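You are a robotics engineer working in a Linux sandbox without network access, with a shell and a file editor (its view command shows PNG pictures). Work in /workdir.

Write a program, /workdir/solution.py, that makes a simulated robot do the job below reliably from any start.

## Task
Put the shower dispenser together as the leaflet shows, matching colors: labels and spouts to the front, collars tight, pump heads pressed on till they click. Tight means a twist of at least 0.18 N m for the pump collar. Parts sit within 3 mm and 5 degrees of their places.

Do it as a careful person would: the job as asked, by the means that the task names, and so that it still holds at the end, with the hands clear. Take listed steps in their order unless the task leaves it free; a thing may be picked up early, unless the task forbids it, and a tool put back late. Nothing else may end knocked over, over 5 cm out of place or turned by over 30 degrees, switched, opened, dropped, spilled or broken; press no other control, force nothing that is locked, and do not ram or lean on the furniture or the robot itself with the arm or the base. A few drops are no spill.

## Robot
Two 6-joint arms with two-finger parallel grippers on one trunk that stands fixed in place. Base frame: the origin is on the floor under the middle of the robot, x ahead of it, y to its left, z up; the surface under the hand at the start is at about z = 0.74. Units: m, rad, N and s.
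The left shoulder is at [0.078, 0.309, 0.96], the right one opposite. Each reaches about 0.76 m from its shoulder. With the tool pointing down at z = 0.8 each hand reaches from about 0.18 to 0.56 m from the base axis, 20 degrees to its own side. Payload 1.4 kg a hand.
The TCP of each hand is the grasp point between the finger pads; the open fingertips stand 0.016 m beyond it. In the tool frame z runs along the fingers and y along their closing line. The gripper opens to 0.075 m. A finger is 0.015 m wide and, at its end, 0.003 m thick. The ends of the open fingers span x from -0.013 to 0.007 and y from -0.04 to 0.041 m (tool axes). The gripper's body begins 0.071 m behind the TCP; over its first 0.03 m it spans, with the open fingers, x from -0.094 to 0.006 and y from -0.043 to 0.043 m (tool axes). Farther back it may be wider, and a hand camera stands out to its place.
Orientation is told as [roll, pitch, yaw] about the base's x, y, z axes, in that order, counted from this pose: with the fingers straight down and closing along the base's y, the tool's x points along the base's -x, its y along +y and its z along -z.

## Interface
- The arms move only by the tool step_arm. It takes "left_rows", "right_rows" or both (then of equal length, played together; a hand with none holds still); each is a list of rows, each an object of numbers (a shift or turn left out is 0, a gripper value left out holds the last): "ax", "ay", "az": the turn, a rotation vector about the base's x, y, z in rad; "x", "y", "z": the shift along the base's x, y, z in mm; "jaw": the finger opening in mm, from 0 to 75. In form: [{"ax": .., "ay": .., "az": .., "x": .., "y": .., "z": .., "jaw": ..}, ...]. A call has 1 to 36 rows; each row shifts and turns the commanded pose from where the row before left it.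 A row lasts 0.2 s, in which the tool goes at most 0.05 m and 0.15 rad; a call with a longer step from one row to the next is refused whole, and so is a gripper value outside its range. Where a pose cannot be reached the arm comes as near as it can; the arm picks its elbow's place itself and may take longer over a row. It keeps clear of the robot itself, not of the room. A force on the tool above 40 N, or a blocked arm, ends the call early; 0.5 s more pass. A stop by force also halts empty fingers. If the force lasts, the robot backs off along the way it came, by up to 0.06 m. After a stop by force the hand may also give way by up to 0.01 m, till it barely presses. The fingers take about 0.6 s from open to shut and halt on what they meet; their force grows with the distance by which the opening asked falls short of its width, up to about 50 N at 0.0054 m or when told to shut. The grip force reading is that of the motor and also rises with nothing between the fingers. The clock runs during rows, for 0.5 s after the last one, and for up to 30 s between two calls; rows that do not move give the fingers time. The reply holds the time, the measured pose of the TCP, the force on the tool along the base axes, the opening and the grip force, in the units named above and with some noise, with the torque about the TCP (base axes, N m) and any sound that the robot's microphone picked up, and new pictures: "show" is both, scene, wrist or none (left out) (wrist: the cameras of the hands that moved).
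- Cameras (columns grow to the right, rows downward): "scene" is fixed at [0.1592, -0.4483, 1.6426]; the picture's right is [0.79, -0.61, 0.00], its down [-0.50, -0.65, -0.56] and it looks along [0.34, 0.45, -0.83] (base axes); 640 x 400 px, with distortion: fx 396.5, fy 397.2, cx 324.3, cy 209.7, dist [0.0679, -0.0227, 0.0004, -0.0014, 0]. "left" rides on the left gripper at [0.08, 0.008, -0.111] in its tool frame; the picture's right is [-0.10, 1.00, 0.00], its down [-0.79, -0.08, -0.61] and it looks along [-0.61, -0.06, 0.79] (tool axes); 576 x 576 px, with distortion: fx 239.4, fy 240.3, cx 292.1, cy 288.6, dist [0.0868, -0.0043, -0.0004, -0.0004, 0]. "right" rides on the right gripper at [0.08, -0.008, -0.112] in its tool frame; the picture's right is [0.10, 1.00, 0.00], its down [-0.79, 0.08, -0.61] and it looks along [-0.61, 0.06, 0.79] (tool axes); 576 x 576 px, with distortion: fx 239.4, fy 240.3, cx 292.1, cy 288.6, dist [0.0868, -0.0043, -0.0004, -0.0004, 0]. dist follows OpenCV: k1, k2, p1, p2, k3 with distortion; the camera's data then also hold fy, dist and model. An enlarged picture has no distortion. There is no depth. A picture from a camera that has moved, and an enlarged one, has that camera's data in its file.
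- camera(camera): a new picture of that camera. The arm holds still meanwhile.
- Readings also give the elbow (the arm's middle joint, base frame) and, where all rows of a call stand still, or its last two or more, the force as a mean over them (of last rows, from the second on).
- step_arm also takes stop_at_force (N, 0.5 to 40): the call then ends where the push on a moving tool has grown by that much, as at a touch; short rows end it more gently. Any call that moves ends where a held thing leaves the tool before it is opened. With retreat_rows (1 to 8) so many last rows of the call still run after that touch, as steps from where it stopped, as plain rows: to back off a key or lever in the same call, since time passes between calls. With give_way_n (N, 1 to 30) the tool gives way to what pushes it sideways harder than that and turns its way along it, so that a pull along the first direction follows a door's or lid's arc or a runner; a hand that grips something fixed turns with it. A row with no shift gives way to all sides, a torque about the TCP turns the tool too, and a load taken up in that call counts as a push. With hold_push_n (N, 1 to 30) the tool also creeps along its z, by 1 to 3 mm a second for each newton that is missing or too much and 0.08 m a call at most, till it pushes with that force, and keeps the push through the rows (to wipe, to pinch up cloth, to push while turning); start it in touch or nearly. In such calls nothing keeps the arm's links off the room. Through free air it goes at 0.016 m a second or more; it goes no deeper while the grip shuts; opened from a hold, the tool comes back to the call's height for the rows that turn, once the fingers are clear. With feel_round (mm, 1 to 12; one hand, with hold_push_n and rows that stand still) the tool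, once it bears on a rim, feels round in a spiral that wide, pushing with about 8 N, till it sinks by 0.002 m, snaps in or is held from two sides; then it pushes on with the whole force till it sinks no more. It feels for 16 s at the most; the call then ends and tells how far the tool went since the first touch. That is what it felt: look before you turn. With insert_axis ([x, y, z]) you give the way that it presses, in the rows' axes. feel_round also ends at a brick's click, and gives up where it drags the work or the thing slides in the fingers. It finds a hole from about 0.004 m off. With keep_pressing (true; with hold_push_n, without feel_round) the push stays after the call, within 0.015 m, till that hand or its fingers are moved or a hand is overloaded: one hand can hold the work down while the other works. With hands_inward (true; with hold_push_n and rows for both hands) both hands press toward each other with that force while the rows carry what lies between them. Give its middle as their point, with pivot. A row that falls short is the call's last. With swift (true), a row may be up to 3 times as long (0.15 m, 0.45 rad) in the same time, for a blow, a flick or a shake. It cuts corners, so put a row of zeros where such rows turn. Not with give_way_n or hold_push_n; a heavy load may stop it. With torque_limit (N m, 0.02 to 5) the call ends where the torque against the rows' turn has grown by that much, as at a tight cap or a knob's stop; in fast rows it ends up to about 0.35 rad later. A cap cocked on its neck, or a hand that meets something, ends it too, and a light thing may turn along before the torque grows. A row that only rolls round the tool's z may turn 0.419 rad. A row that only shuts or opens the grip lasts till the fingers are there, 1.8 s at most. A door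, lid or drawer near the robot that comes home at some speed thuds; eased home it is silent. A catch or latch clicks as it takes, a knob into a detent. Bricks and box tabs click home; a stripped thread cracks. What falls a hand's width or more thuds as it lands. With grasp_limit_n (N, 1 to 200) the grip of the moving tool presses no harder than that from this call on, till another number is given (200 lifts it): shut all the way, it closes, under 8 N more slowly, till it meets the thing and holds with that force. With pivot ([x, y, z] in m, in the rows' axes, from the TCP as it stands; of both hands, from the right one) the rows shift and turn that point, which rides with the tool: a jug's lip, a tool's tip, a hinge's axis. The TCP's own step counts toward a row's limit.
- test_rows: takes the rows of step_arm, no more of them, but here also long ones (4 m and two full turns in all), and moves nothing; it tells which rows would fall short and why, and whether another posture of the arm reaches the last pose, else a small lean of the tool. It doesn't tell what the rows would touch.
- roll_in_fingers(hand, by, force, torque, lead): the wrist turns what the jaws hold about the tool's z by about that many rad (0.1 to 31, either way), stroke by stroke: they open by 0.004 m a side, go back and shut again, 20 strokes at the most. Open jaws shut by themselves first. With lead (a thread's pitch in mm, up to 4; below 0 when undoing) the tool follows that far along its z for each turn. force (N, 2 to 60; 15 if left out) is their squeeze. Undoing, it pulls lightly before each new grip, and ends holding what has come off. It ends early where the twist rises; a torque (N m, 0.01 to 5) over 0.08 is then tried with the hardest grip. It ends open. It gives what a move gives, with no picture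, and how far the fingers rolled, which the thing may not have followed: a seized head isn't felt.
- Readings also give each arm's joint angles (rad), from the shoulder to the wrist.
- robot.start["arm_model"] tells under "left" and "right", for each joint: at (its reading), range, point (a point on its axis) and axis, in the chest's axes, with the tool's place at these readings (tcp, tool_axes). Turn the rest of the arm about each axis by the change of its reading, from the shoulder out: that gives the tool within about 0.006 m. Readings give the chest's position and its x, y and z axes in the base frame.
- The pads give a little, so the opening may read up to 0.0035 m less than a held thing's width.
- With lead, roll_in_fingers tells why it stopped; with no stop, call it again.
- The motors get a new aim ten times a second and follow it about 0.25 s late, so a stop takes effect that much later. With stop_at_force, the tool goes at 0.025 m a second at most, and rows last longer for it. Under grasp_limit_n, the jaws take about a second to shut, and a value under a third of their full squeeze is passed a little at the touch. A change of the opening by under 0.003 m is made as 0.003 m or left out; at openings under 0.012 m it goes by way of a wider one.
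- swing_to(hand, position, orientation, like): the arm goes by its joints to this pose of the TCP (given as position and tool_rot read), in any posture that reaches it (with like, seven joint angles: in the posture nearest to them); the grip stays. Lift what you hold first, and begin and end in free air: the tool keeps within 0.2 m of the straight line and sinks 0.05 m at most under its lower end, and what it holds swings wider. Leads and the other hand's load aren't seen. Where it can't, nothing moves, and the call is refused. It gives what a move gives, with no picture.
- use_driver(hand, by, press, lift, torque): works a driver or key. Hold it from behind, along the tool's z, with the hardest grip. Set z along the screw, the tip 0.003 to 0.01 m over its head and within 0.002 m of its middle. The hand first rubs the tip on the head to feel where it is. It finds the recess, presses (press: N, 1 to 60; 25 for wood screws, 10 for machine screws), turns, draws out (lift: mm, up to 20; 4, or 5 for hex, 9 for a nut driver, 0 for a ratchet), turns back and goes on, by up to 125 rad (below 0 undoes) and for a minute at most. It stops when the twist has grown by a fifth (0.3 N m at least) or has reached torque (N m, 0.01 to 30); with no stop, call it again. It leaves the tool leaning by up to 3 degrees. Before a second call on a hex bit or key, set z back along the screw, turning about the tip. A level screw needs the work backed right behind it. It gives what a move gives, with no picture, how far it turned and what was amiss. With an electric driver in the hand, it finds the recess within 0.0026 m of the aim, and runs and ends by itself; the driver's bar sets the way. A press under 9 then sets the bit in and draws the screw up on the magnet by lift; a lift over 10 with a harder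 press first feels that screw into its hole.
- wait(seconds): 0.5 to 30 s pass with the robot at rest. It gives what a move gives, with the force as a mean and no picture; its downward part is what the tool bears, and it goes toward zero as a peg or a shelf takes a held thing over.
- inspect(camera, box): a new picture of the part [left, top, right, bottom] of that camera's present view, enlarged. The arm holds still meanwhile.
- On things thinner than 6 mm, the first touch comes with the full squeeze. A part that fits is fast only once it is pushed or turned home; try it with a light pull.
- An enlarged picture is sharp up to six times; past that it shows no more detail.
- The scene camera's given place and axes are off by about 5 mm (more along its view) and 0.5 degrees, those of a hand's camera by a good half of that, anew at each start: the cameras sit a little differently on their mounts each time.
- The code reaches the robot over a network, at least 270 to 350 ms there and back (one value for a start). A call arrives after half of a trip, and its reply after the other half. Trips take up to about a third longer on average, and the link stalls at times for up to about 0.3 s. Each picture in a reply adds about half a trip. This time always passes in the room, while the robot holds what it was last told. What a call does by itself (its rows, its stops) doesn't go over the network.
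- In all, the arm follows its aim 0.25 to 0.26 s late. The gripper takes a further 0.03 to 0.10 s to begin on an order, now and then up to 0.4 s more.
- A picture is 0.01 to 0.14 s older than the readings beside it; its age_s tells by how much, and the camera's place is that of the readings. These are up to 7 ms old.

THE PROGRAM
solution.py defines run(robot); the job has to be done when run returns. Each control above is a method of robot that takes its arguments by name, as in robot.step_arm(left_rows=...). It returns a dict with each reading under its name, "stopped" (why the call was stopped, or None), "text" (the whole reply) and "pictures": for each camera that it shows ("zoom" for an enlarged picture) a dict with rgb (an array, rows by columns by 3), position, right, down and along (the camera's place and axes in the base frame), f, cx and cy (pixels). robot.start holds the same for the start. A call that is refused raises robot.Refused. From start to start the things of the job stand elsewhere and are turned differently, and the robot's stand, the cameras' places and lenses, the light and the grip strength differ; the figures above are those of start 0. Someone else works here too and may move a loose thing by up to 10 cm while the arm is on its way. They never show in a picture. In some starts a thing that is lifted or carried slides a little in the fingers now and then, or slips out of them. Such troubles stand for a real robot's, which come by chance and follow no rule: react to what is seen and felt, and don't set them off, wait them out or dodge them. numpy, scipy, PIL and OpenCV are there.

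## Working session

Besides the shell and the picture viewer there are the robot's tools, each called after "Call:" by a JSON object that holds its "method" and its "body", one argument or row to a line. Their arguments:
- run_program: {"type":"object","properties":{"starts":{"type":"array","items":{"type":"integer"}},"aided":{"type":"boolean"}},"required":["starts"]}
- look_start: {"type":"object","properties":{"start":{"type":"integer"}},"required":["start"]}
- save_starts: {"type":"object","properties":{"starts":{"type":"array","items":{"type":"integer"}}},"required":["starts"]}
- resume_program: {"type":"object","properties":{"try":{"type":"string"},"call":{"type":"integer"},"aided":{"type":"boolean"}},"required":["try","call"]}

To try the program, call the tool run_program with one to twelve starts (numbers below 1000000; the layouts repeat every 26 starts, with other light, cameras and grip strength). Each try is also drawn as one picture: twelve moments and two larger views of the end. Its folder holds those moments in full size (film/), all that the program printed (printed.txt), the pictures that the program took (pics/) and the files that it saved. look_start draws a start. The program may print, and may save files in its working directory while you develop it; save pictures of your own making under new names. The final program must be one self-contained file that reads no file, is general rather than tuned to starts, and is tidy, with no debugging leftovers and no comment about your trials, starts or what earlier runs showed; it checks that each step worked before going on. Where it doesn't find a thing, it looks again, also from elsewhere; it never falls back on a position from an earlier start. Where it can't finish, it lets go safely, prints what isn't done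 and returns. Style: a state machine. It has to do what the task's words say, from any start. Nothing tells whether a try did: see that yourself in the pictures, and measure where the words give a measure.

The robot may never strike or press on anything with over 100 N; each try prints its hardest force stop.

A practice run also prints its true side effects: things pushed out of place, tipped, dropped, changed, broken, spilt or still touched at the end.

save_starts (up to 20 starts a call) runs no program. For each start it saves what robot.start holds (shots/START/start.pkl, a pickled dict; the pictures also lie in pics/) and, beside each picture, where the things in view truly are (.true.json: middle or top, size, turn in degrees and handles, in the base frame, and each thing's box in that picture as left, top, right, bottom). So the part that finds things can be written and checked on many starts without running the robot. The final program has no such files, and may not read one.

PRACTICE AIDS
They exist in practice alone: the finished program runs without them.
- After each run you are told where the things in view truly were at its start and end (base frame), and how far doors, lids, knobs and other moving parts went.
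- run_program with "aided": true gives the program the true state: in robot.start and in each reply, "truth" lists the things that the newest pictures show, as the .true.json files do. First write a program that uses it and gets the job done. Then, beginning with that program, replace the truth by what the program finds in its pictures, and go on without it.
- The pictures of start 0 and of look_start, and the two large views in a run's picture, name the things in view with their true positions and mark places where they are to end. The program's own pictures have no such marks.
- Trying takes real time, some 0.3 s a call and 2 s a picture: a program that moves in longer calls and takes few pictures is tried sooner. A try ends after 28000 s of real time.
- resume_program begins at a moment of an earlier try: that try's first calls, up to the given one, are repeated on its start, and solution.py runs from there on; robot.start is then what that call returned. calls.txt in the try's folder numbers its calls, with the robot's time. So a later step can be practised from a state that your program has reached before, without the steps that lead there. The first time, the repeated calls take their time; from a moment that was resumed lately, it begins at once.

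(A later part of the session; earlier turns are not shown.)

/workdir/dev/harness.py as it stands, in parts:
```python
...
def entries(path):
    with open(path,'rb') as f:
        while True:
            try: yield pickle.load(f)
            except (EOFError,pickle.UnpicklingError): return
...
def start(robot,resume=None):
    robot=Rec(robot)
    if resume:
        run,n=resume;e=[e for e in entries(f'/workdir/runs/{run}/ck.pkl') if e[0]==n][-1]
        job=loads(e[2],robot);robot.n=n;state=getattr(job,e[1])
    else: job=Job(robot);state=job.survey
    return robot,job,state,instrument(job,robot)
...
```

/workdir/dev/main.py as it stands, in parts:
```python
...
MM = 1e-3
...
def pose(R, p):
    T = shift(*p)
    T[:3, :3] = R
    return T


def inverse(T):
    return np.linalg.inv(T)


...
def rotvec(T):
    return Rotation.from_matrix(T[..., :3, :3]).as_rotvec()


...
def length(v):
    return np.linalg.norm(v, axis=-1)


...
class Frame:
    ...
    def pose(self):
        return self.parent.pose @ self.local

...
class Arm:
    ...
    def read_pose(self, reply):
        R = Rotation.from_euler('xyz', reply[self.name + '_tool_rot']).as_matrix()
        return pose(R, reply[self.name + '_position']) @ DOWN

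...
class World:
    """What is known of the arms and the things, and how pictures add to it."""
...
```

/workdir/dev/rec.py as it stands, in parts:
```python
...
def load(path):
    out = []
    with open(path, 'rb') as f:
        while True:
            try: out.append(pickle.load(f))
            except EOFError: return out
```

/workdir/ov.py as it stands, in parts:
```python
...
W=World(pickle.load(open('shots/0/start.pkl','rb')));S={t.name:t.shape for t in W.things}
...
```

View /workdir/runs/013_start30/film.png

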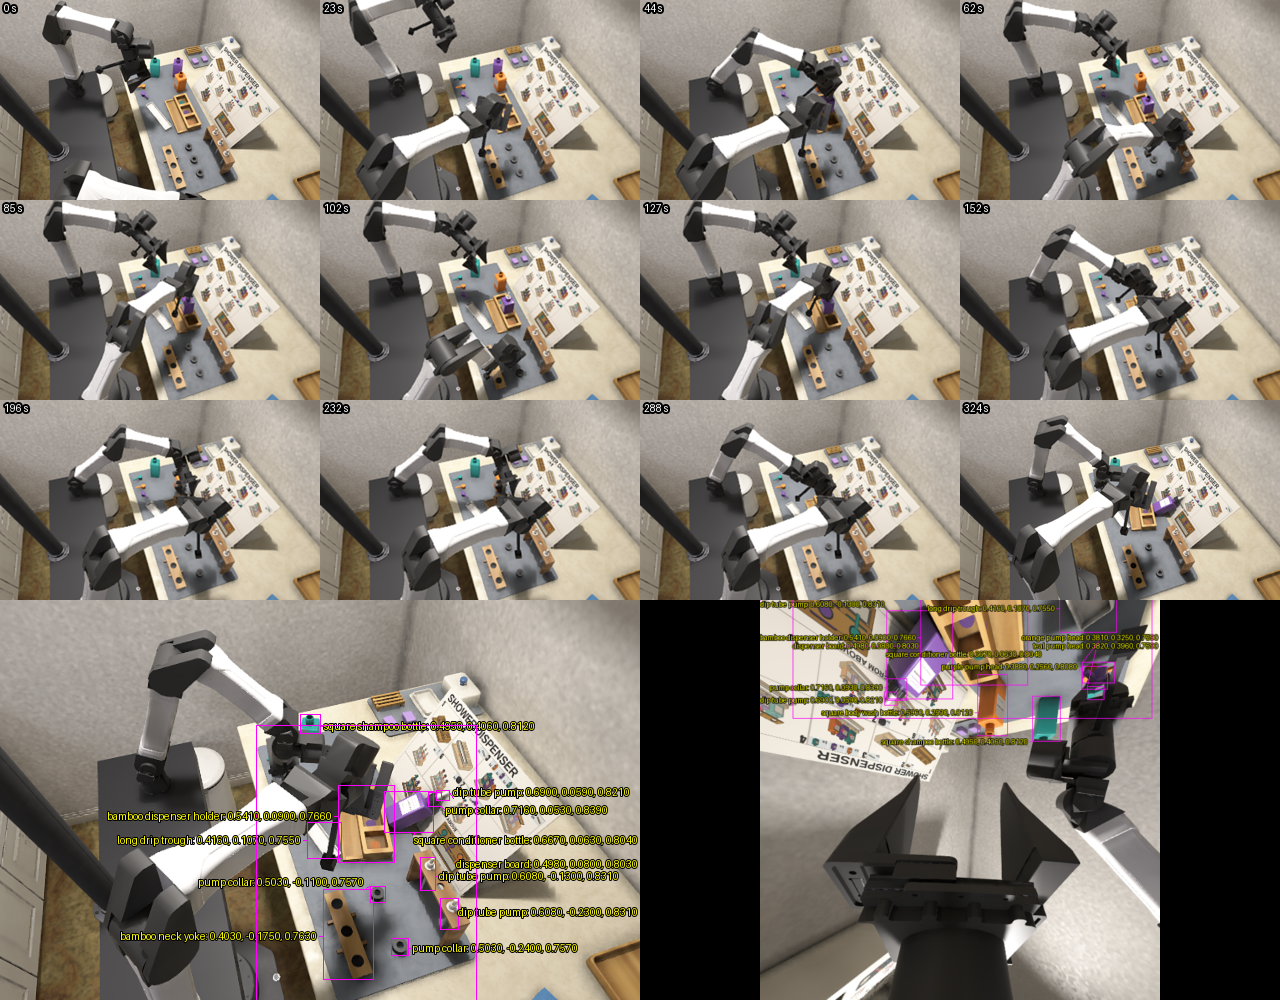

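```bash
cd /workdir; sed -n '/== insert/,$p' runs/013_start36/log.txt; echo; tail -8 runs/013_start33/log.txt; echo; sed -n '/== approach/,$p' runs/013_start30/log.txt | grep -v " see " | cut -c1-230 | head -120
```

```text
27 45 == insert trough right lean 1 head 91  cpu 8
27 45   miss 0.7 h 48.7 [-0.55  0.42]
28 45    see trough 0.45/520 d=0.3 0.4deg
28 45    see trough 0.51/505 d=2.1 0.8deg
28 45    see holder 0.74/278 d=1.9 0.7deg
29 45    see holder 0.59/265 d=3.9 0.4deg
29 45    see trough 0.43/315 d=1.6 0.9deg
29 45    see trough 0.45/315 d=5.1 1.7deg
29 45   miss 2.2 h 48.7 [ 1.32 -1.8 ]
31 45    see trough 0.46/515 d=0.1 0.0deg
31 45    see holder 0.69/294 d=1.1 0.4deg
32 45    see holder 0.58/301 d=0.2 0.0deg
32 45    see trough 0.43/350 d=0.2 0.1deg
32 45    see trough 0.45/336 d=2.4 1.5deg
32 45   miss 1.2 h 37.2 [ 0.48 -1.14]
33 50   miss 3.1 h 30.4 [-3.03  0.55]
35 50    see trough 0.41/516 d=0.0 0.0deg
35 50    see trough 0.46/501 d=2.0 1.9deg
35 50    see holder 0.71/299 d=1.5 0.4deg
36 50    see holder 0.59/298 d=0.2 0.0deg
36 50    see trough 0.38/363 d=0.1 0.1deg
36 50    see trough 0.46/364 d=4.4 0.9deg
36 50   miss 2.7 h 29.6 [-2.18  1.5 ]
37 53   miss 2.5 h 25.3 [-2.45  0.38]
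38 54 == lower trough right lean 0 head 90  cpu 9
39 56   miss 1.3 h 13.0 [-0.99 -0.78]
40 58   miss 3.5 h 6.1 [-3.37  0.99]
40 58 TROUBLE the trough does not go down into its place

21 0    see purple bottle 0.40/283 d=0.4 0.4deg
21 0    see purple bottle 0.42/284 d=0.3 0.5deg
21 0 == grasp purple bottle left lean 23 head 8  cpu 8
23 0    see purple bottle 0.37/312 d=2.8 0.5deg
26 41   settle 3 calls [-0.31  1.22 -0.49]
29 41    see purple bottle 0.37/272 d=0.3 0.3deg
29 41    see purple bottle 0.37/273 d=0.3 0.3deg
29 41 TROUBLE the purple bottle is not in the hand as it should be

12 0 == approach purple bottle left lean 21 head -8  cpu 6
15 0 == grasp purple bottle left lean 37 head -19  cpu 6
18 30   settle 1 calls [0.19 0.4  0.43]
21 30 == carry purple bottle left lean 35 head -18  cpu 6
22 39 == insert purple bottle left lean 36 head 8  cpu 7
22 39   miss 4.9 h 47.3 [-3.52 -3.42]
24 39   miss 7.5 h 45.9 [-6.53 -3.65]
27 39   miss 0.9 h 39.3 [-0.8  -0.34]
27 39 == lower purple bottle left lean 37 head 9  cpu 8
28 44   miss 0.3 h 16.4 [0.23 0.15]
29 46   miss 1.2 h -1.2 [-0.91  0.75]
29 46 == release purple bottle left lean 37 head 9  cpu 8
29 46   miss 1.2 h -1.2 [-0.91  0.75]
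31 49 == verify purple bottle left lean 37 head 9  cpu 8
33 49 == choose purple bottle left lean 37 head 9  cpu 8
33 49 == approach pump 2 right lean 53 head 50  cpu 8
36 49 == grasp pump 2 right lean 54 head -0  cpu 9
39 61   settle 1 calls [-0.49 -1.54 -1.68]
42 61 == carry pump 2 right lean 53 head -0  cpu 9
43 69 == insert pump 2 right lean 50 head 38  cpu 9
43 69   miss 7.0 h 111.6 [-6.52 -2.66]
45 69   miss 8.6 h 112.8 [-6.59 -5.57]
48 69   miss 3.7 h 110.7 [-2.42 -2.75]
49 74   miss 2.3 h 109.5 [-1.61  1.59]
52 74   miss 3.7 h 105.1 [-2.6   2.61]
53 78   miss 1.3 h 109.5 [-1.14  0.62]
53 78   miss 1.3 h 109.5 [-1.14  0.62]
56 78   miss 2.0 h 54.0 [-1.95  0.4 ]
59 78   miss 0.6 h 50.5 [-0.55  0.21]
59 78 == lower pump 2 right lean 51 head 40  cpu 11
60 85   miss 4.1 h 26.5 [-1.04  3.99]
61 87   miss 4.0 h -0.3 [-1.24  3.84]
61 87 == release pump 2 right lean 51 head 40  cpu 11
61 87   miss 4.0 h -0.3 [-1.24  3.84]
63 90 == verify pump 2 right lean 50 head 39  cpu 11
65 90 == choose pump 2 right lean 50 head 39  cpu 11
65 90 == approach collar 2 right lean 50 head 39  cpu 11
67 90 == grasp collar 2 right lean 48 head 11  cpu 11
71 100   settle 2 calls [1.1  1.43 0.93]
74 100 == carry collar 2 right lean 48 head 12  cpu 12
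75 107 == insert collar 2 right lean 48 head 27  cpu 12
75 107   miss 1.7 h 66.5 [-0.34  1.66]
77 107   miss 1.3 h 66.9 [1.29 0.08]
80 107   miss 1.1 h 51.9 [-0.64 -0.88]
81 113   miss 3.6 h 47.6 [-1.01 -3.42]
84 113   miss 0.6 h 48.7 [-0.52 -0.12]
84 113   miss 0.6 h 48.7 [-0.52 -0.12]
87 113   miss 2.6 h 28.3 [-1.66  2.05]
90 113   miss 1.6 h 21.3 [-0.25 -1.55]
91 122   miss 1.9 h 15.0 [-0.36 -1.83]
94 122   miss 2.3 h 15.1 [-2.25 -0.66]
95 126   miss 0.9 h 13.1 [-0.82  0.39]
95 126 == lower collar 2 right lean 48 head 28  cpu 14
96 128   miss 4.5 h 8.0 [-1.75  4.09]
96 128 C head 28.4 z 900.3 lead [-0.36  0.8  -0.37 -0.19 -0.23  0.38] F [-5.3, -4.2, -0.3] T [0.08, -0.01, 0.03] w 31.0 g 43 ([0.567, 0.08, 0.889], -73.0, 1) None []
97 129   miss 1.9 h 6.1 [0.36 1.89]
97 129 C head 28.3 z 898.3 lead [-0.43  1.13 -0.13 -0.13 -0.28  0.81] F [0.9, 1.4, 2.7] T [-0.06, 0.13, -0.06] w 31.0 g 43 ([0.568, 0.081, 0.887], -73.0, 0) None []
98 130   miss 2.9 h 5.5 [2.34 1.75]
98 130 C head 28.3 z 897.7 lead [-0.03  1.53  0.71 -0.61 -0.67  0.92] F [0.4, 0.9, 5.1] T [-0.07, 0.2, -0.03] w 31.0 g 42 ([0.57, 0.081, 0.888], -73.0, 1) None []
100 130   miss 1.0 h 6.7 [0.8  0.66]
100 130 == release collar 2 right lean 49 head 28  cpu 14
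100 130   miss 1.0 h 6.7 [0.8  0.66]
102 134 == verify collar 2 right lean 48 head 29  cpu 14
104 134 stroke left 125 lean 49.000000000000014
110 134   settle 0 calls [1.16 0.89 0.79]
111 149 S0 shut head 37.1 z 889.1 lead [-0.17  1.1  -0.73  0.18  0.61 -0.29] F [1.1, -0.5, 2.0] T [0.01, 0.07, 0.0] w 31.4 g 15 ([0.568, 0.081, 0.888], -73.0, 0) None []
112 152 S0 40 head -3.3 z 888.2 lead [ 0.57  0.59  1.59  2.92 -1.4  -1.  ] F [4.1, -3.0, 3.0] T [0.02, -0.02, 0.1] w 31.4 g 14 ([0.568, 0.08, 0.887], -113.0, 0) None []
113 154 S0 80 head -44.1 z 888.0 lead [ 0.59  1.81  0.51  4.93  0.91 -0.79] F [-3.2, 0.4, 2.2] T [-0.06, -0.07, 0.13] w 31.4 g 15 ([0.567, 0.081, 0.887], -154.0, 1) None []
114 157 S0 120 head -83.7 z 886.7 lead [ 0.69  1.92  0.01  2.82  1.87 -0.72] F [-4.3, -0.8, 1.5] T [-0.02, -0.06, 0.09] w 31.4 g 14 ([0.567, 0.082, 0.887], 166.0, 1) None []
118 157 collar at [  0.36   0.82 117.79]
119 167 S1 shut head 36.7 z 890.3 lead [-0.32  1.02 -1.15  0.71  0.58  0.54] F [-2.3, 2.3, -0.1] T [-0.01, -0.01, 0.01] w 31.4 g 14 ([0.566, 0.082, 0.887], 167.0, 1) None []
120 170 S1 40 head -3.6 z 889.5 lead [ 0.55  0.9   1.15  3.09 -1.48 -0.49] F [-0.5, -0.8, 3.5] T [0.11, -0.02, 0.08] w 31.4 g 13 ([0.568, 0.082, 0.886], 127.0, 1) None []
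121 172 S1 80 head -43.4 z 889.2 lead [ 0.69  2.31  0.22  5.09 -0.15 -0.82] F [-4.4, -0.2, 3.6] T [-0.01, -0.12, 0.05] w 31.4 g 14 ([0.568, 0.081, 0.886], 87.0, 0) None []
122 175 S1 120 head -83.6 z 885.3 lead [ 0.83  1.69  0.41  2.18  1.28 -0.58] F [-4.3, -1.0, 1.8] T [-0.06, -0.11, 0.05] w 31.4 g 13 ([0.568, 0.082, 0.886], 47.0, 1) None []
126 175 collar at [ -0.21   0.47 118.  ]
127 186 S2 shut head 36.8 z 893.3 lead [-0.32  0.93 -0.34  0.2   0.6   0.35] F [1.8, -2.0, 3.0] T [0.01, 0.13, 0.02] w 31.4 g 14 ([0.567, 0.081, 0.885], 47.0, 0) None []
128 188 S2 40 head -3.5 z 892.7 lead [ 0.55  1.09  1.51  2.66 -1.41 -0.7 ] F [-1.6, -0.8, 5.3] T [-0.06, 0.0, 0.06] w 31.4 g 14 ([0.568, 0.081, 0.885], 7.0, 0) None []
129 191 S2 80 head -43.5 z 892.5 lead [ 0.52  2.93 -0.08  5.43  0.32 -1.  ] F [-2.7, -0.9, 4.1] T [-0.11, -0.04, 0.05] w 31.4 g 14 ([0.568, 0.081, 0.885], -34.0, 0) None []
130 193 S2 120 head -83.4 z 891.4 lead [ 0.57  2.25  0.28  2.59  1.85 -1.12] F [-2.6, -0.9, 3.3] T [-0.02, -0.04, 0.08] w 31.4 g 14 ([0.567, 0.081, 0.884], -73.0, 0) None []
134 193 collar at [ -0.23   0.46 118.01]
135 204 S3 shut head 37.2 z 892.9 lead [-0.25  1.01 -0.56 -0.04  0.64 -0.3 ] F [-2.4, 1.8, 0.2] T [-0.04, 0.02, -0.02] w 31.4 g 13 ([0.566, 0.082, 0.885], -73.0, 1) None []
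136 207 S3 40 head -3.4 z 892.5 lead [ 0.62  1.14  1.42  2.54 -1.71 -0.55] F [2.6, -3.4, 4.9] T [0.02, 0.06, 0.13] w 31.4 g 14 ([0.568, 0.081, 0.884], -113.0, 0) None []
137 209 S3 80 head -43.4 z 891.5 lead [ 0.63  2.91 -0.08  5.28  0.03 -0.83] F [-3.5, 0.1, 4.3] T [-0.01, -0.15, 0.09] w 31.4 g 13 ([0.568, 0.081, 0.884], -153.0, 0) None []
138 212 S3 120 head -83.6 z 887.2 lead [ 0.67  1.89  0.38  1.96  1.35 -0.47] F [-8.5, 0.2, 1.4] T [-0.03, -0.12, 0.05] w 31.4 g 14 ([0.568, 0.081, 0.883], 166.0, 0) None []
142 212 collar at [ -0.24   0.44 118.03]
143 222 S4 shut head 36.8 z 894.6 lead [-0.24  1.31 -0.87  0.36  0.49  0.27] F [-2.8, 1.7, -0.9] T [0.0, 0.03, -0.03] w 31.4 g 14 ([0.567, 0.082, 0.884], 167.0, 1) None []
144 225 S4 40 head -3.6 z 893.9 lead [ 0.58  1.61  0.71  3.25 -1.44 -0.5 ] F [-2.6, 0.1, 2.8] T [-0.01, -0.09, -0.02] w 31.4 g 14 ([0.568, 0.081, 0.883], 126.0, 0) None []
145 227 S4 80 head -43.4 z 893.7 lead [ 0.55  2.66  0.1   4.98  0.21 -0.92] F [-2.9, -0.3, 3.4] T [-0.11, -0.07, 0.12] w 31.4 g 14 ([0.568, 0.081, 0.883], 87.0, 0) None []
146 230 S4 120 head -83.5 z 892.2 lead [ 0.57  2.69 -0.37  2.82  1.78 -0.79] F [-2.1, 0.0, 3.6] T [0.03, 0.02, 0.06] w 31.4 g 14 ([0.567, 0.081, 0.882], 47.0, 0) None []
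150 230 collar at [ -0.18   0.57 118.14]
151 241 S5 shut head 36.7 z 893.1 lead [-0.25  1.6  -1.7   0.77  0.6   0.42] F [-1.6, 1.8, 0.5] T [0.0, 0.07, 0.0] w 31.4 g 14 ([0.566, 0.082, 0.883], 48.0, 1) None []
152 243 S5 40 head -3.5 z 892.4 lead [ 0.62  1.09  1.57  2.28 -1.61 -0.49] F [3.4, -2.9, 5.5] T [0.12, -0.01, 0.12] w 31.4 g 13 ([0.568, 0.081, 0.882], 7.0, 0) None []
153 246 S5 80 head -43.3 z 891.9 lead [ 0.73  3.06 -0.4   5.53 -0.3  -0.83] F [-5.1, 0.5, 4.0] T [0.01, -0.13, 0.09] w 31.4 g 13 ([0.568, 0.081, 0.882], -32.0, 0) None []
154 248 S5 120 head -83.3 z 888.1 lead [ 0.76  2.62 -0.89  3.06  1.1  -0.73] F [-6.9, -0.8, 2.5] T [0.0, -0.04, 0.11] w 31.4 g 14 ([0.568, 0.081, 0.881], -72.0, 0) None []
158 248 collar at [ -0.19   0.56 118.03]
159 259 S6 shut head 36.7 z 892.6 lead [-0.28  0.93 -0.47 -0.2   0.65  0.28] F [2.1, -1.1, 1.3] T [-0.04, 0.06, -0.04] w 31.4 g 14 ([0.566, 0.082, 0.882], -71.0, 1) None []
160 261 S6 40 head -2.1 z 892.5 lead [ 0.6   0.81  1.15  4.4  -2.25 -2.05] F [4.4, -3.0, 2.4] T [0.01, 0.0, 0.28] w 31.4 g 13 ([0.566, 0.081, 0.882], -83.0, 1) None []
164 261 collar at [ -0.16   0.55 117.96]
164 261 == choose collar 2 right lean 53 head 70  cpu 16
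165 268 hard shut head 37.1 z 894.5 lead [-0.22  1.12 -0.45 -0.04  0.64 -0.32] F [-3.3, 2.3, -0.2] T [-0.05, 0.0, -0.01] w 30.1 g 51 ([0.567, 0.082, 0.882], -82.0, 1) None []
166 269 H 2.5 head 34.5 z 893.3 lead [ 0.81  3.71  2.18  2.97 -6.33 -1.27] F [4.7, -6.6, 11.0] T [0.28, 0.16, 0.39] w 30.1 g 52 ([0.568, 0.081, 0.881], -84.0, 0) None []
167 270 H 5.0 head 31.9 z 893.4 lead [ 0.82  4.09  1.46  4.17 -6.14 -1.27] F [3.5, -6.2, 12.0] T [0.17, 0.08, 0.33] w 30.1 g 51 ([0.568, 0.081, 0.881], -87.0, 0) None []
168 272 H 7.5 head 30.0 z 893.1 lead [ 0.84  3.78  2.02  4.09 -6.31 -1.87] F [2.6, -3.5, 11.2] T [0.23, 0.05, 0.42] w 30.1 g 51 ([0.568, 0.081, 0.881], -88.0, 0) None []
169 273 H 10.0 head 27.8 z 892.6 lead [ 0.88  3.81  1.83  4.79 -6.27 -2.15] F [-2.7, -0.8, 9.9] T [0.2, -0.04, 0.43] w 30.1 g 50 ([0.568, 0.081, 0.881], -90.0, 0) None []
170 274 H 12.5 head 25.9 z 892.7 lead [ 0.94  3.48  2.56  4.42 -6.43 -2.83] F [0.1, -2.0, 10.5] T [0.12, -0.12, 0.59] w 30.1 g 51 ([0.568, 0.081, 0.881], -92.0, 0) None []
171 275 H 15.0 head 23.5 z 893.4 lead [ 0.87  3.84  1.98  5.47 -6.13 -2.89] F [1.4, -3.8, 10.2] T [0.15, 0.02, 0.62] w 30.4 g 51 ([0.568, 0.081, 0.881], -94.0, 0) None []
172 276 H 17.5 head 21.2 z 893.3 lead [ 0.84  3.8   2.13  5.69 -5.85 -3.2 ] F [1.9, -4.4, 10.0] T [0.13, -0.02, 0.67] w 30.4 g 51 ([0.568, 0.081, 0.881], -95.0, 0) None []
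173 277 H 20.0 head 19.1 z 893.2 lead [ 0.84  3.68  2.4   5.79 -5.77 -3.69] F [2.1, -4.3, 11.0] T [0.16, 0.04, 0.76] w 30.4 g 51 ([0.568, 0.081, 0.881], -96.0, 0) None []
174 278 H 22.5 head 16.8 z 892.7 lead [ 0.81  3.57  2.55  6.03 -5.58 -3.72] F [-0.9, -3.3, 10.2] T [0.08, -0.04, 0.79] w 30.7 g 50 ([0.568, 0.081, 0.881], -97.0, 0) None []
175 279 H 25.0 head 14.2 z 893.0 lead [ 0.75  3.56  2.58  6.55 -5.25 -3.63] F [2.9, -4.1, 10.2] T [0.05, -0.02, 0.73] w 30.7 g 51 ([0.568, 0.081, 0.881], -97.0, 0) None []
176 280 H 27.5 head 11.8 z 892.3 lead [ 0.72  3.5   2.66  6.69 -5.04 -3.71] F [-1.8, -1.6, 10.8] T [-0.08, -0.07, 0.71] w 31.0 g 51 ([0.568, 0.081, 0.881], -98.0, 0) None []
177 281 H 30.0 head 9.2 z 892.6 lead [ 0.64  3.53  2.61  7.23 -4.57 -3.65] F [1.8, -3.0, 10.3] T [0.01, -0.02, 0.59] w 31.0 g 51 ([0.568, 0.081, 0.881], -98.0, 0) None []
178 282 H 32.5 head 6.7 z 892.3 lead [ 0.79  3.4   2.81  7.35 -4.75 -3.36] F [0.6, -2.7, 10.4] T [0.0, -0.05, 0.61] w 31.0 g 51 ([0.568, 0.081, 0.881], -98.0, 0) None []
179 283 H 35.0 head 4.0 z 892.6 lead [ 0.72  3.47  2.7   7.84 -4.26 -3.2 ] F [3.3, -3.6, 10.5] T [-0.01, 0.03, 0.52] w 31.0 g 52 ([0.568, 0.081, 0.881], -98.0, 0) None []
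180 284 H 37.5 head 0.8 z 892.0 lead [ 0.63  3.58  2.34  8.55 -3.56 -2.51] F [0.8, -1.2, 9.9] T [-0.01, -0.04, 0.44] w 31.0 g 51 ([0.568, 0.081, 0.881], -98.0, 0) None []
181 285 H 40.0 head -1.5 z 891.9 lead [ 0.69  3.27  3.18  7.64 -3.58 -2.71] F [2.2, -2.9, 9.6] T [-0.02, -0.09, 0.41] w 30.7 g 51 ([0.568, 0.081, 0.881], -98.0, 0) None []
182 286 H 42.5 head -4.1 z 891.6 lead [ 0.68  3.31  2.9   8.33 -3.33 -2.49] F [1.9, -2.0, 9.3] T [-0.06, -0.06, 0.31] w 30.4 g 51 ([0.568, 0.081, 0.881], -98.0, 0) None []
183 288 H 45.0 head -6.6 z 891.6 lead [ 0.73  3.44  2.52  8.98 -3.33 -2.37] F [1.9, -3.5, 9.3] T [0.05, -0.02, 0.36] w 30.1 g 51 ([0.568, 0.081, 0.881], -98.0, 0) None []
184 289 H 47.5 head -8.7 z 891.8 lead [ 0.77  3.43  2.65  8.91 -3.39 -2.71] F [4.2, -4.4, 9.7] T [0.13, 0.04, 0.59] w 30.1 g 51 ([0.568, 0.081, 0.881], -99.0, 0) None []
185 290 H 50.0 head -10.7 z 891.5 lead [ 0.82  3.49  2.42  9.26 -3.45 -3.25] F [2.7, -3.9, 9.5] T [0.07, 0.01, 0.67] w 30.1 g 51 ([0.568, 0.081, 0.881], -99.0, 0) None []
```

```bash
cd /workdir; awk '$1>=186' runs/013_start30/log.txt | cut -c1-230; sed -n '/== approach/,$p' runs/013_start30/log.txt | awk '$1<111' | grep " see " | awk '{printf "%s:%s%s %s %s %s; ",$1,substr($4,1,3),($5~/\//?"":substr($5,1,1)),$(NF-2),$(NF-1),$NF}'
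```

```text
186 291 H 52.5 head -12.5 z 891.2 lead [ 0.88  3.46  2.63  8.84 -3.69 -3.91] F [0.9, -2.6, 10.2] T [0.05, -0.04, 0.78] w 30.4 g 51 ([0.568, 0.082, 0.881], -100.0, 0) None []
187 292 H 55.0 head -14.8 z 890.7 lead [ 0.86  3.58  2.48  8.69 -3.63 -4.01] F [-1.2, -2.9, 10.7] T [0.11, -0.08, 0.88] w 30.4 g 51 ([0.567, 0.082, 0.881], -101.0, 0) None []
188 293 H 57.5 head -17.0 z 891.2 lead [ 0.86  3.52  2.62  8.84 -3.48 -4.42] F [1.5, -3.8, 10.6] T [0.05, -0.06, 0.85] w 30.4 g 51 ([0.567, 0.082, 0.881], -101.0, 0) None []
189 294 H 60.0 head -20.0 z 890.4 lead [ 0.84  3.56  2.46  8.83 -3.05 -3.9 ] F [-2.0, -2.4, 9.2] T [0.15, -0.15, 0.84] w 30.7 g 51 ([0.567, 0.082, 0.881], -102.0, 0) None []
190 296 H 62.5 head -21.7 z 894.6 lead [ 0.3   3.38  3.15  9.36 -1.08 -2.71] F [0.2, 0.6, -1.0] T [-0.09, -0.12, 0.03] w 31.0 g 51 ([0.569, 0.082, 0.883], -101.0, 1) stopped in row 1 (left hand): the arm was blocked; the commanded
191 297 H 65.0 head -25.3 z 893.6 lead [ 0.09  4.83  2.3  10.06 -1.   -4.17] F [-2.1, -0.1, 1.2] T [-0.01, -0.21, 0.35] w 31.0 g 52 ([0.568, 0.085, 0.882], -105.0, 2) None ['stops so far: 1']
192 298 H 67.5 head -27.3 z 893.7 lead [-0.43  4.91  2.13 10.23 -0.72 -4.3 ] F [-4.4, 0.6, 0.9] T [0.06, -0.14, 0.43] w 31.0 g 52 ([0.568, 0.086, 0.882], -107.0, 2) None ['stops so far: 1']
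193 299 H 70.0 head -29.6 z 893.5 lead [-0.6   4.91  2.29  9.6  -0.29 -4.59] F [-5.2, 1.0, 0.1] T [0.0, -0.22, 0.34] w 31.0 g 51 ([0.567, 0.088, 0.883], -109.0, 2) None ['stops so far: 1']
194 300 H 72.5 head -31.6 z 894.2 lead [-0.7   4.68  2.93  9.01 -0.21 -5.05] F [0.8, -0.8, 0.4] T [0.14, -0.12, 0.33] w 31.0 g 51 ([0.568, 0.088, 0.883], -111.0, 3) None ['stops so far: 1']
198 300    see holder 0.00/0 d=0.0 0.0deg
198 300    see purple bottle 0.00/0 d=0.0 0.0deg
198 300    see collar 2 0.00/0 d=0.0 0.0deg
199 300    see holder 0.07/176 d=3.2 0.5deg
199 300    see purple bottle 0.01/254 d=0.4 0.0deg
199 300    see collar 2 0.01/255 d=0.2 0.0deg
199 300 collar at [ -0.16   0.55 117.96]
199 300 == choose collar 2 right lean 53 head 70  cpu 17
199 300 == approach purple head left lean 76 head -30  cpu 17
203 300    see purple head 0.45/429 d=2.7 0.6deg
203 300    see purple head 0.46/427 d=3.2 1.0deg
203 300 == grasp purple head left lean 35 head 82  cpu 17
205 300    see purple head 0.44/519 d=0.5 0.3deg
207 320   settle 2 calls [-0.82 -0.14  0.07]
210 320    see purple head 0.36/416 d=1.2 0.7deg
210 320    see purple head 0.37/417 d=1.7 1.3deg
210 320 TROUBLE the purple head is not in the hand as it should be
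15:purb 0.47/552 d=4.3 0.6deg; 15:purb 0.48/553 d=4.2 0.7deg; 17:purb 0.14/310 d=3.2 0.4deg; 21:purb 0.55/276 d=2.7 1.3deg; 23:purb 0.43/481 d=1.0 0.8deg; 23:purb 0.41/478 d=1.1 2.0deg; 23:hol 0.73/324 d=1.1 0.4deg; 24:hol 0.63/346 d=4.1 0.7deg; 24:purb 0.48/366 d=0.5 0.3deg; 24:purb 0.42/381 d=4.8 1.8deg; 26:purb 0.42/482 d=0.0 0.2deg; 26:purb 0.42/481 d=0.2 0.7deg; 26:hol 0.74/298 d=0.2 0.1deg; 27:hol 0.63/352 d=0.0 0.0deg; 27:purb 0.44/375 d=0.1 0.1deg; 27:purb 0.46/366 d=2.0 1.2deg; 32:hol 0.70/294 d=0.7 0.3deg; 32:purb 0.50/441 d=1.3 0.5deg; 33:hol 0.63/362 d=0.1 0.0deg; 33:purb 0.51/353 d=0.2 0.3deg; 36:rac 0.71/404 d=1.0 0.3deg; 36:pum2 0.76/375 d=0.9 0.5deg; 38:pum2 0.75/405 d=1.4 0.3deg; 42:pum2 0.67/405 d=2.2 1.7deg; 44:pum2 0.76/352 d=0.2 0.3deg; 44:purb 0.60/246 d=3.4 0.5deg; 45:purb 0.52/264 d=2.3 0.1deg; 45:purb 0.52/262 d=2.5 0.4deg; 45:pum2 0.70/211 d=1.3 0.8deg; 47:pum2 0.78/353 d=0.1 0.3deg; 47:purb 0.58/249 d=1.6 0.2deg; 48:purb 0.52/256 d=0.1 0.1deg; 48:purb 0.52/256 d=0.1 0.6deg; 48:pum2 0.73/215 d=0.4 0.4deg; 51:pum2 0.76/351 d=0.1 0.3deg; 51:purb 0.58/254 d=0.6 0.1deg; 52:purb 0.52/252 d=0.1 0.0deg; 52:purb 0.51/252 d=0.4 0.3deg; 52:pum2 0.72/216 d=0.2 0.1deg; 55:pum2 0.64/246 d=0.0 0.1deg; 55:purb 0.58/325 d=1.3 0.3deg; 56:purb 0.50/297 d=0.1 0.1deg; 56:purb 0.50/299 d=0.3 0.6deg; 56:pum2 0.70/168 d=0.1 0.3deg; 58:pum2 0.65/236 d=0.0 0.1deg; 58:purb 0.57/332 d=0.9 0.1deg; 59:purb 0.50/305 d=0.1 0.1deg; 59:purb 0.50/307 d=0.1 0.5deg; 59:pum2 0.66/162 d=0.0 0.4deg; 64:purb 0.56/329 d=0.7 0.1deg; 64:pum2 0.70/177 d=3.9 0.4deg; 65:purb 0.59/309 d=0.1 0.1deg; 65:pum2 0.66/161 d=0.7 0.5deg; 67:col2 0.68/262 d=3.0 2.5deg; 69:col2 0.67/298 d=1.3 0.7deg; 74:col2 0.72/257 d=1.6 1.2deg; 76:col2 0.71/244 d=0.5 1.1deg; 76:purb 0.61/294 d=2.6 0.5deg; 76:pum2 0.66/249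 d=0.4 0.9deg; 77:purb 0.57/264 d=1.0 0.1deg; 77:pum2 0.66/234 d=0.2 0.1deg; 77:col2 0.73/127 d=0.5 1.4deg; 79:col2 0.73/270 d=0.0 0.9deg; 79:purb 0.64/264 d=1.5 0.1deg; 79:pum2 0.64/246 d=0.1 0.1deg; 80:purb 0.62/285 d=0.1 0.0deg; 80:pum2 0.65/235 d=0.1 0.1deg; 80:col2 0.70/136 d=0.3 0.9deg; 83:col2 0.75/281 d=0.0 0.5deg; 83:purb 0.59/279 d=0.8 0.1deg; 83:pum2 0.62/248 d=0.2 0.0deg; 84:purb 0.61/297 d=0.1 0.0deg; 84:pum2 0.63/233 d=0.1 0.0deg; 84:col2 0.71/140 d=0.1 0.4deg; 86:col2 0.73/308 d=0.0 0.2deg; 86:purb 0.52/353 d=0.6 0.1deg; 86:pum2 0.64/219 d=0.1 0.1deg; 87:purb 0.61/348 d=0.1 0.0deg; 87:pum2 0.61/169 d=0.1 0.1deg; 87:col2 0.69/162 d=0.1 0.2deg; 89:col2 0.72/332 d=0.0 0.2deg; 89:purb 0.49/211 d=1.6 0.1deg; 89:pum2 0.65/226 d=0.1 0.1deg; 90:purb 0.62/362 d=0.1 0.0deg; 90:pum2 0.64/128 d=0.1 0.1deg; 90:col2 0.66/154 d=0.1 0.3deg; 93:col2 0.72/375 d=0.0 0.2deg; 93:purb 0.53/216 d=0.9 0.1deg; 93:pum2 0.64/83 d=0.3 0.7deg; 94:purb 0.65/179 d=0.3 0.0deg; 94:pum2 0.00/0 d=0.0 0.0deg; 94:col2 0.61/153 d=0.3 0.3deg; 99:col2 0.63/169 d=0.0 0.1deg; 99:purb 0.55/158 d=1.5 0.2deg; 99:pum2 0.60/85 d=0.1 0.5deg; 100:purb 0.65/147 d=1.8 0.3deg; 100:pum2 0.00/0 d=0.0 0.0deg; 100:col2 0.57/152 d=0.7 0.2deg; 103:purb 0.64/138 d=1.8 0.2deg; 103:pum2 0.65/91 d=0.0 0.1deg; 103:col2 0.28/181 d=0.8 0.3deg; 104:purb 0.87/128 d=0.6 0.1deg; 104:pum2 0.07/28 d=0.1 0.1deg; 104:col2 0.21/301 d=0.3 0.3deg; 107:purb 0.53/130 d=2.4 0.4deg; 107:col2 0.24/299 d=0.6 0.1deg; 108:purb 0.48/298 d=4.5 0.6deg; 108:col2 0.24/235 d=0.3 0.4deg; 110:purb 0.53/253 d=0.3 0.1deg; 110:col2 0.18/171 d=1.3 1.1deg; 
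```

```bash
cd /workdir; python3 - <<'E'
from dev.dbg import *
from harness import entries
st=pickle.load(open('shots/0/start.pkl','rb'));W=World(st);cmd={}
for n,name,kw,r,tag in entries(f'runs/013_start30/rec.pkl'):
    if not cmd: cmd={a.name:a.read_pose(r) for a in W.arms}
    if name!='step_arm': continue
    for a in W.arms:
        for row in kw.get(a.name+'_rows',[]):
            v=np.array([row.get(k,0) for k in 'xyz'])*MM;w=np.array([row.get(k,0) for k in('ax','ay','az')]);T=cmd[a.name];cmd[a.name]=pose(Rotation.from_rotvec(w).as_matrix()@T[:3,:3],T[:3,3]+v)
    a=W.arms[0];P=a.read_pose(r)
    if n in (113,166,172,180,185,186,187,188,189,190,191): print(n,(cmd['left']-P)[:3,3]*1e3,'%.1f'%(length((cmd['left']-P)[:3,3])*1e3),np.degrees(length(rotvec(cmd['left']@inverse(P)))).round(1),r['stopped'])
    if n==190: print(r['text'][:700]);print(r.keys())
E
python3 ov.py 013_start30 17 23 24 104 110 210 s=.7; cp v/a.png v/b.png;  python3 ov.py 013_start33 21 23 29 s=.7
```

```text
113 [-19.05  13.17 -29.91] 37.8 7.0 None
166 [-26.3    5.52 -54.16] 60.5 11.1 None
172 [-35.77  13.02 -57.99] 69.4 14.3 None
180 [-46.26  20.24 -62.06] 80.0 15.5 None
185 [-49.3   22.06 -63.88] 83.7 16.0 None
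186 [-49.04  21.83 -64.01] 83.5 15.8 None
187 [-48.25  20.96 -63.7 ] 82.6 15.6 None
188 [-49.28  21.7  -64.32] 83.9 15.7 None
189 [-48.47  21.5  -63.51] 82.7 15.3 None
190 [-57.07  24.86 -76.24] 98.4 18.4 stopped in row 1 (left hand): the arm was blocked; the commanded pose is now the measured one
time_s: 295.7
left_position: [0.5726, 0.0864, 0.8847]
left_tool_rot: [0.063, -0.815, -0.478]
left_contact_force: [0.2, 0.6, -1.0]
left_torque: [-0.09, -0.12, 0.03]
left_gripper_width: 0.031
left_grasp_force: 50.6
left_joint angles: [0.401, 0.63, 0.0, 1.557, 0.138, 1.578, -0.052]
left_elbow: [0.221, 0.2309, 1.173]
right_position: [0.4881, -0.1158, 1.0369]
right_tool_rot: [0.003, -0.935, 1.228]
right_contact_force: [-1.0, -0.2, 0.0]
right_torque: [0.01, -0.02, 0.01]
right_gripper_width: 0.0749
right_grasp_force: 0.1
right_joint angles: [0.206, 0.337, 0.0, 1.384, 0.806, 0.812, -0.771]
right_elbow: [0.165, -0.2781, 1.2091]
left joints allow a turn about the tool's z of: [1.92, -2.094]
chest posi
dict_keys(['stopped', 'text', 'time_s', 'left_position', 'left_tool_rot', 'left_contact_force', 'left_torque', 'left_gripper_width', 'left_grasp_force', 'left_joint angles', 'left_elbow', 'right_position', 'right_tool_rot', 'right_contact_force', 'right_torque', 'right_gripper_width', 'right_grasp_force', 'right_joint angles', 'right_elbow', "left joints allow a turn about the tool's z of", 'chest position', 'chest axes', 'stops so far', 'stopped in row 1 (left hand)', 'truth', 'pictures', 'real', 'cpu'])
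191 [-59.15  23.68 -83.94] 105.4 19.8 None
```

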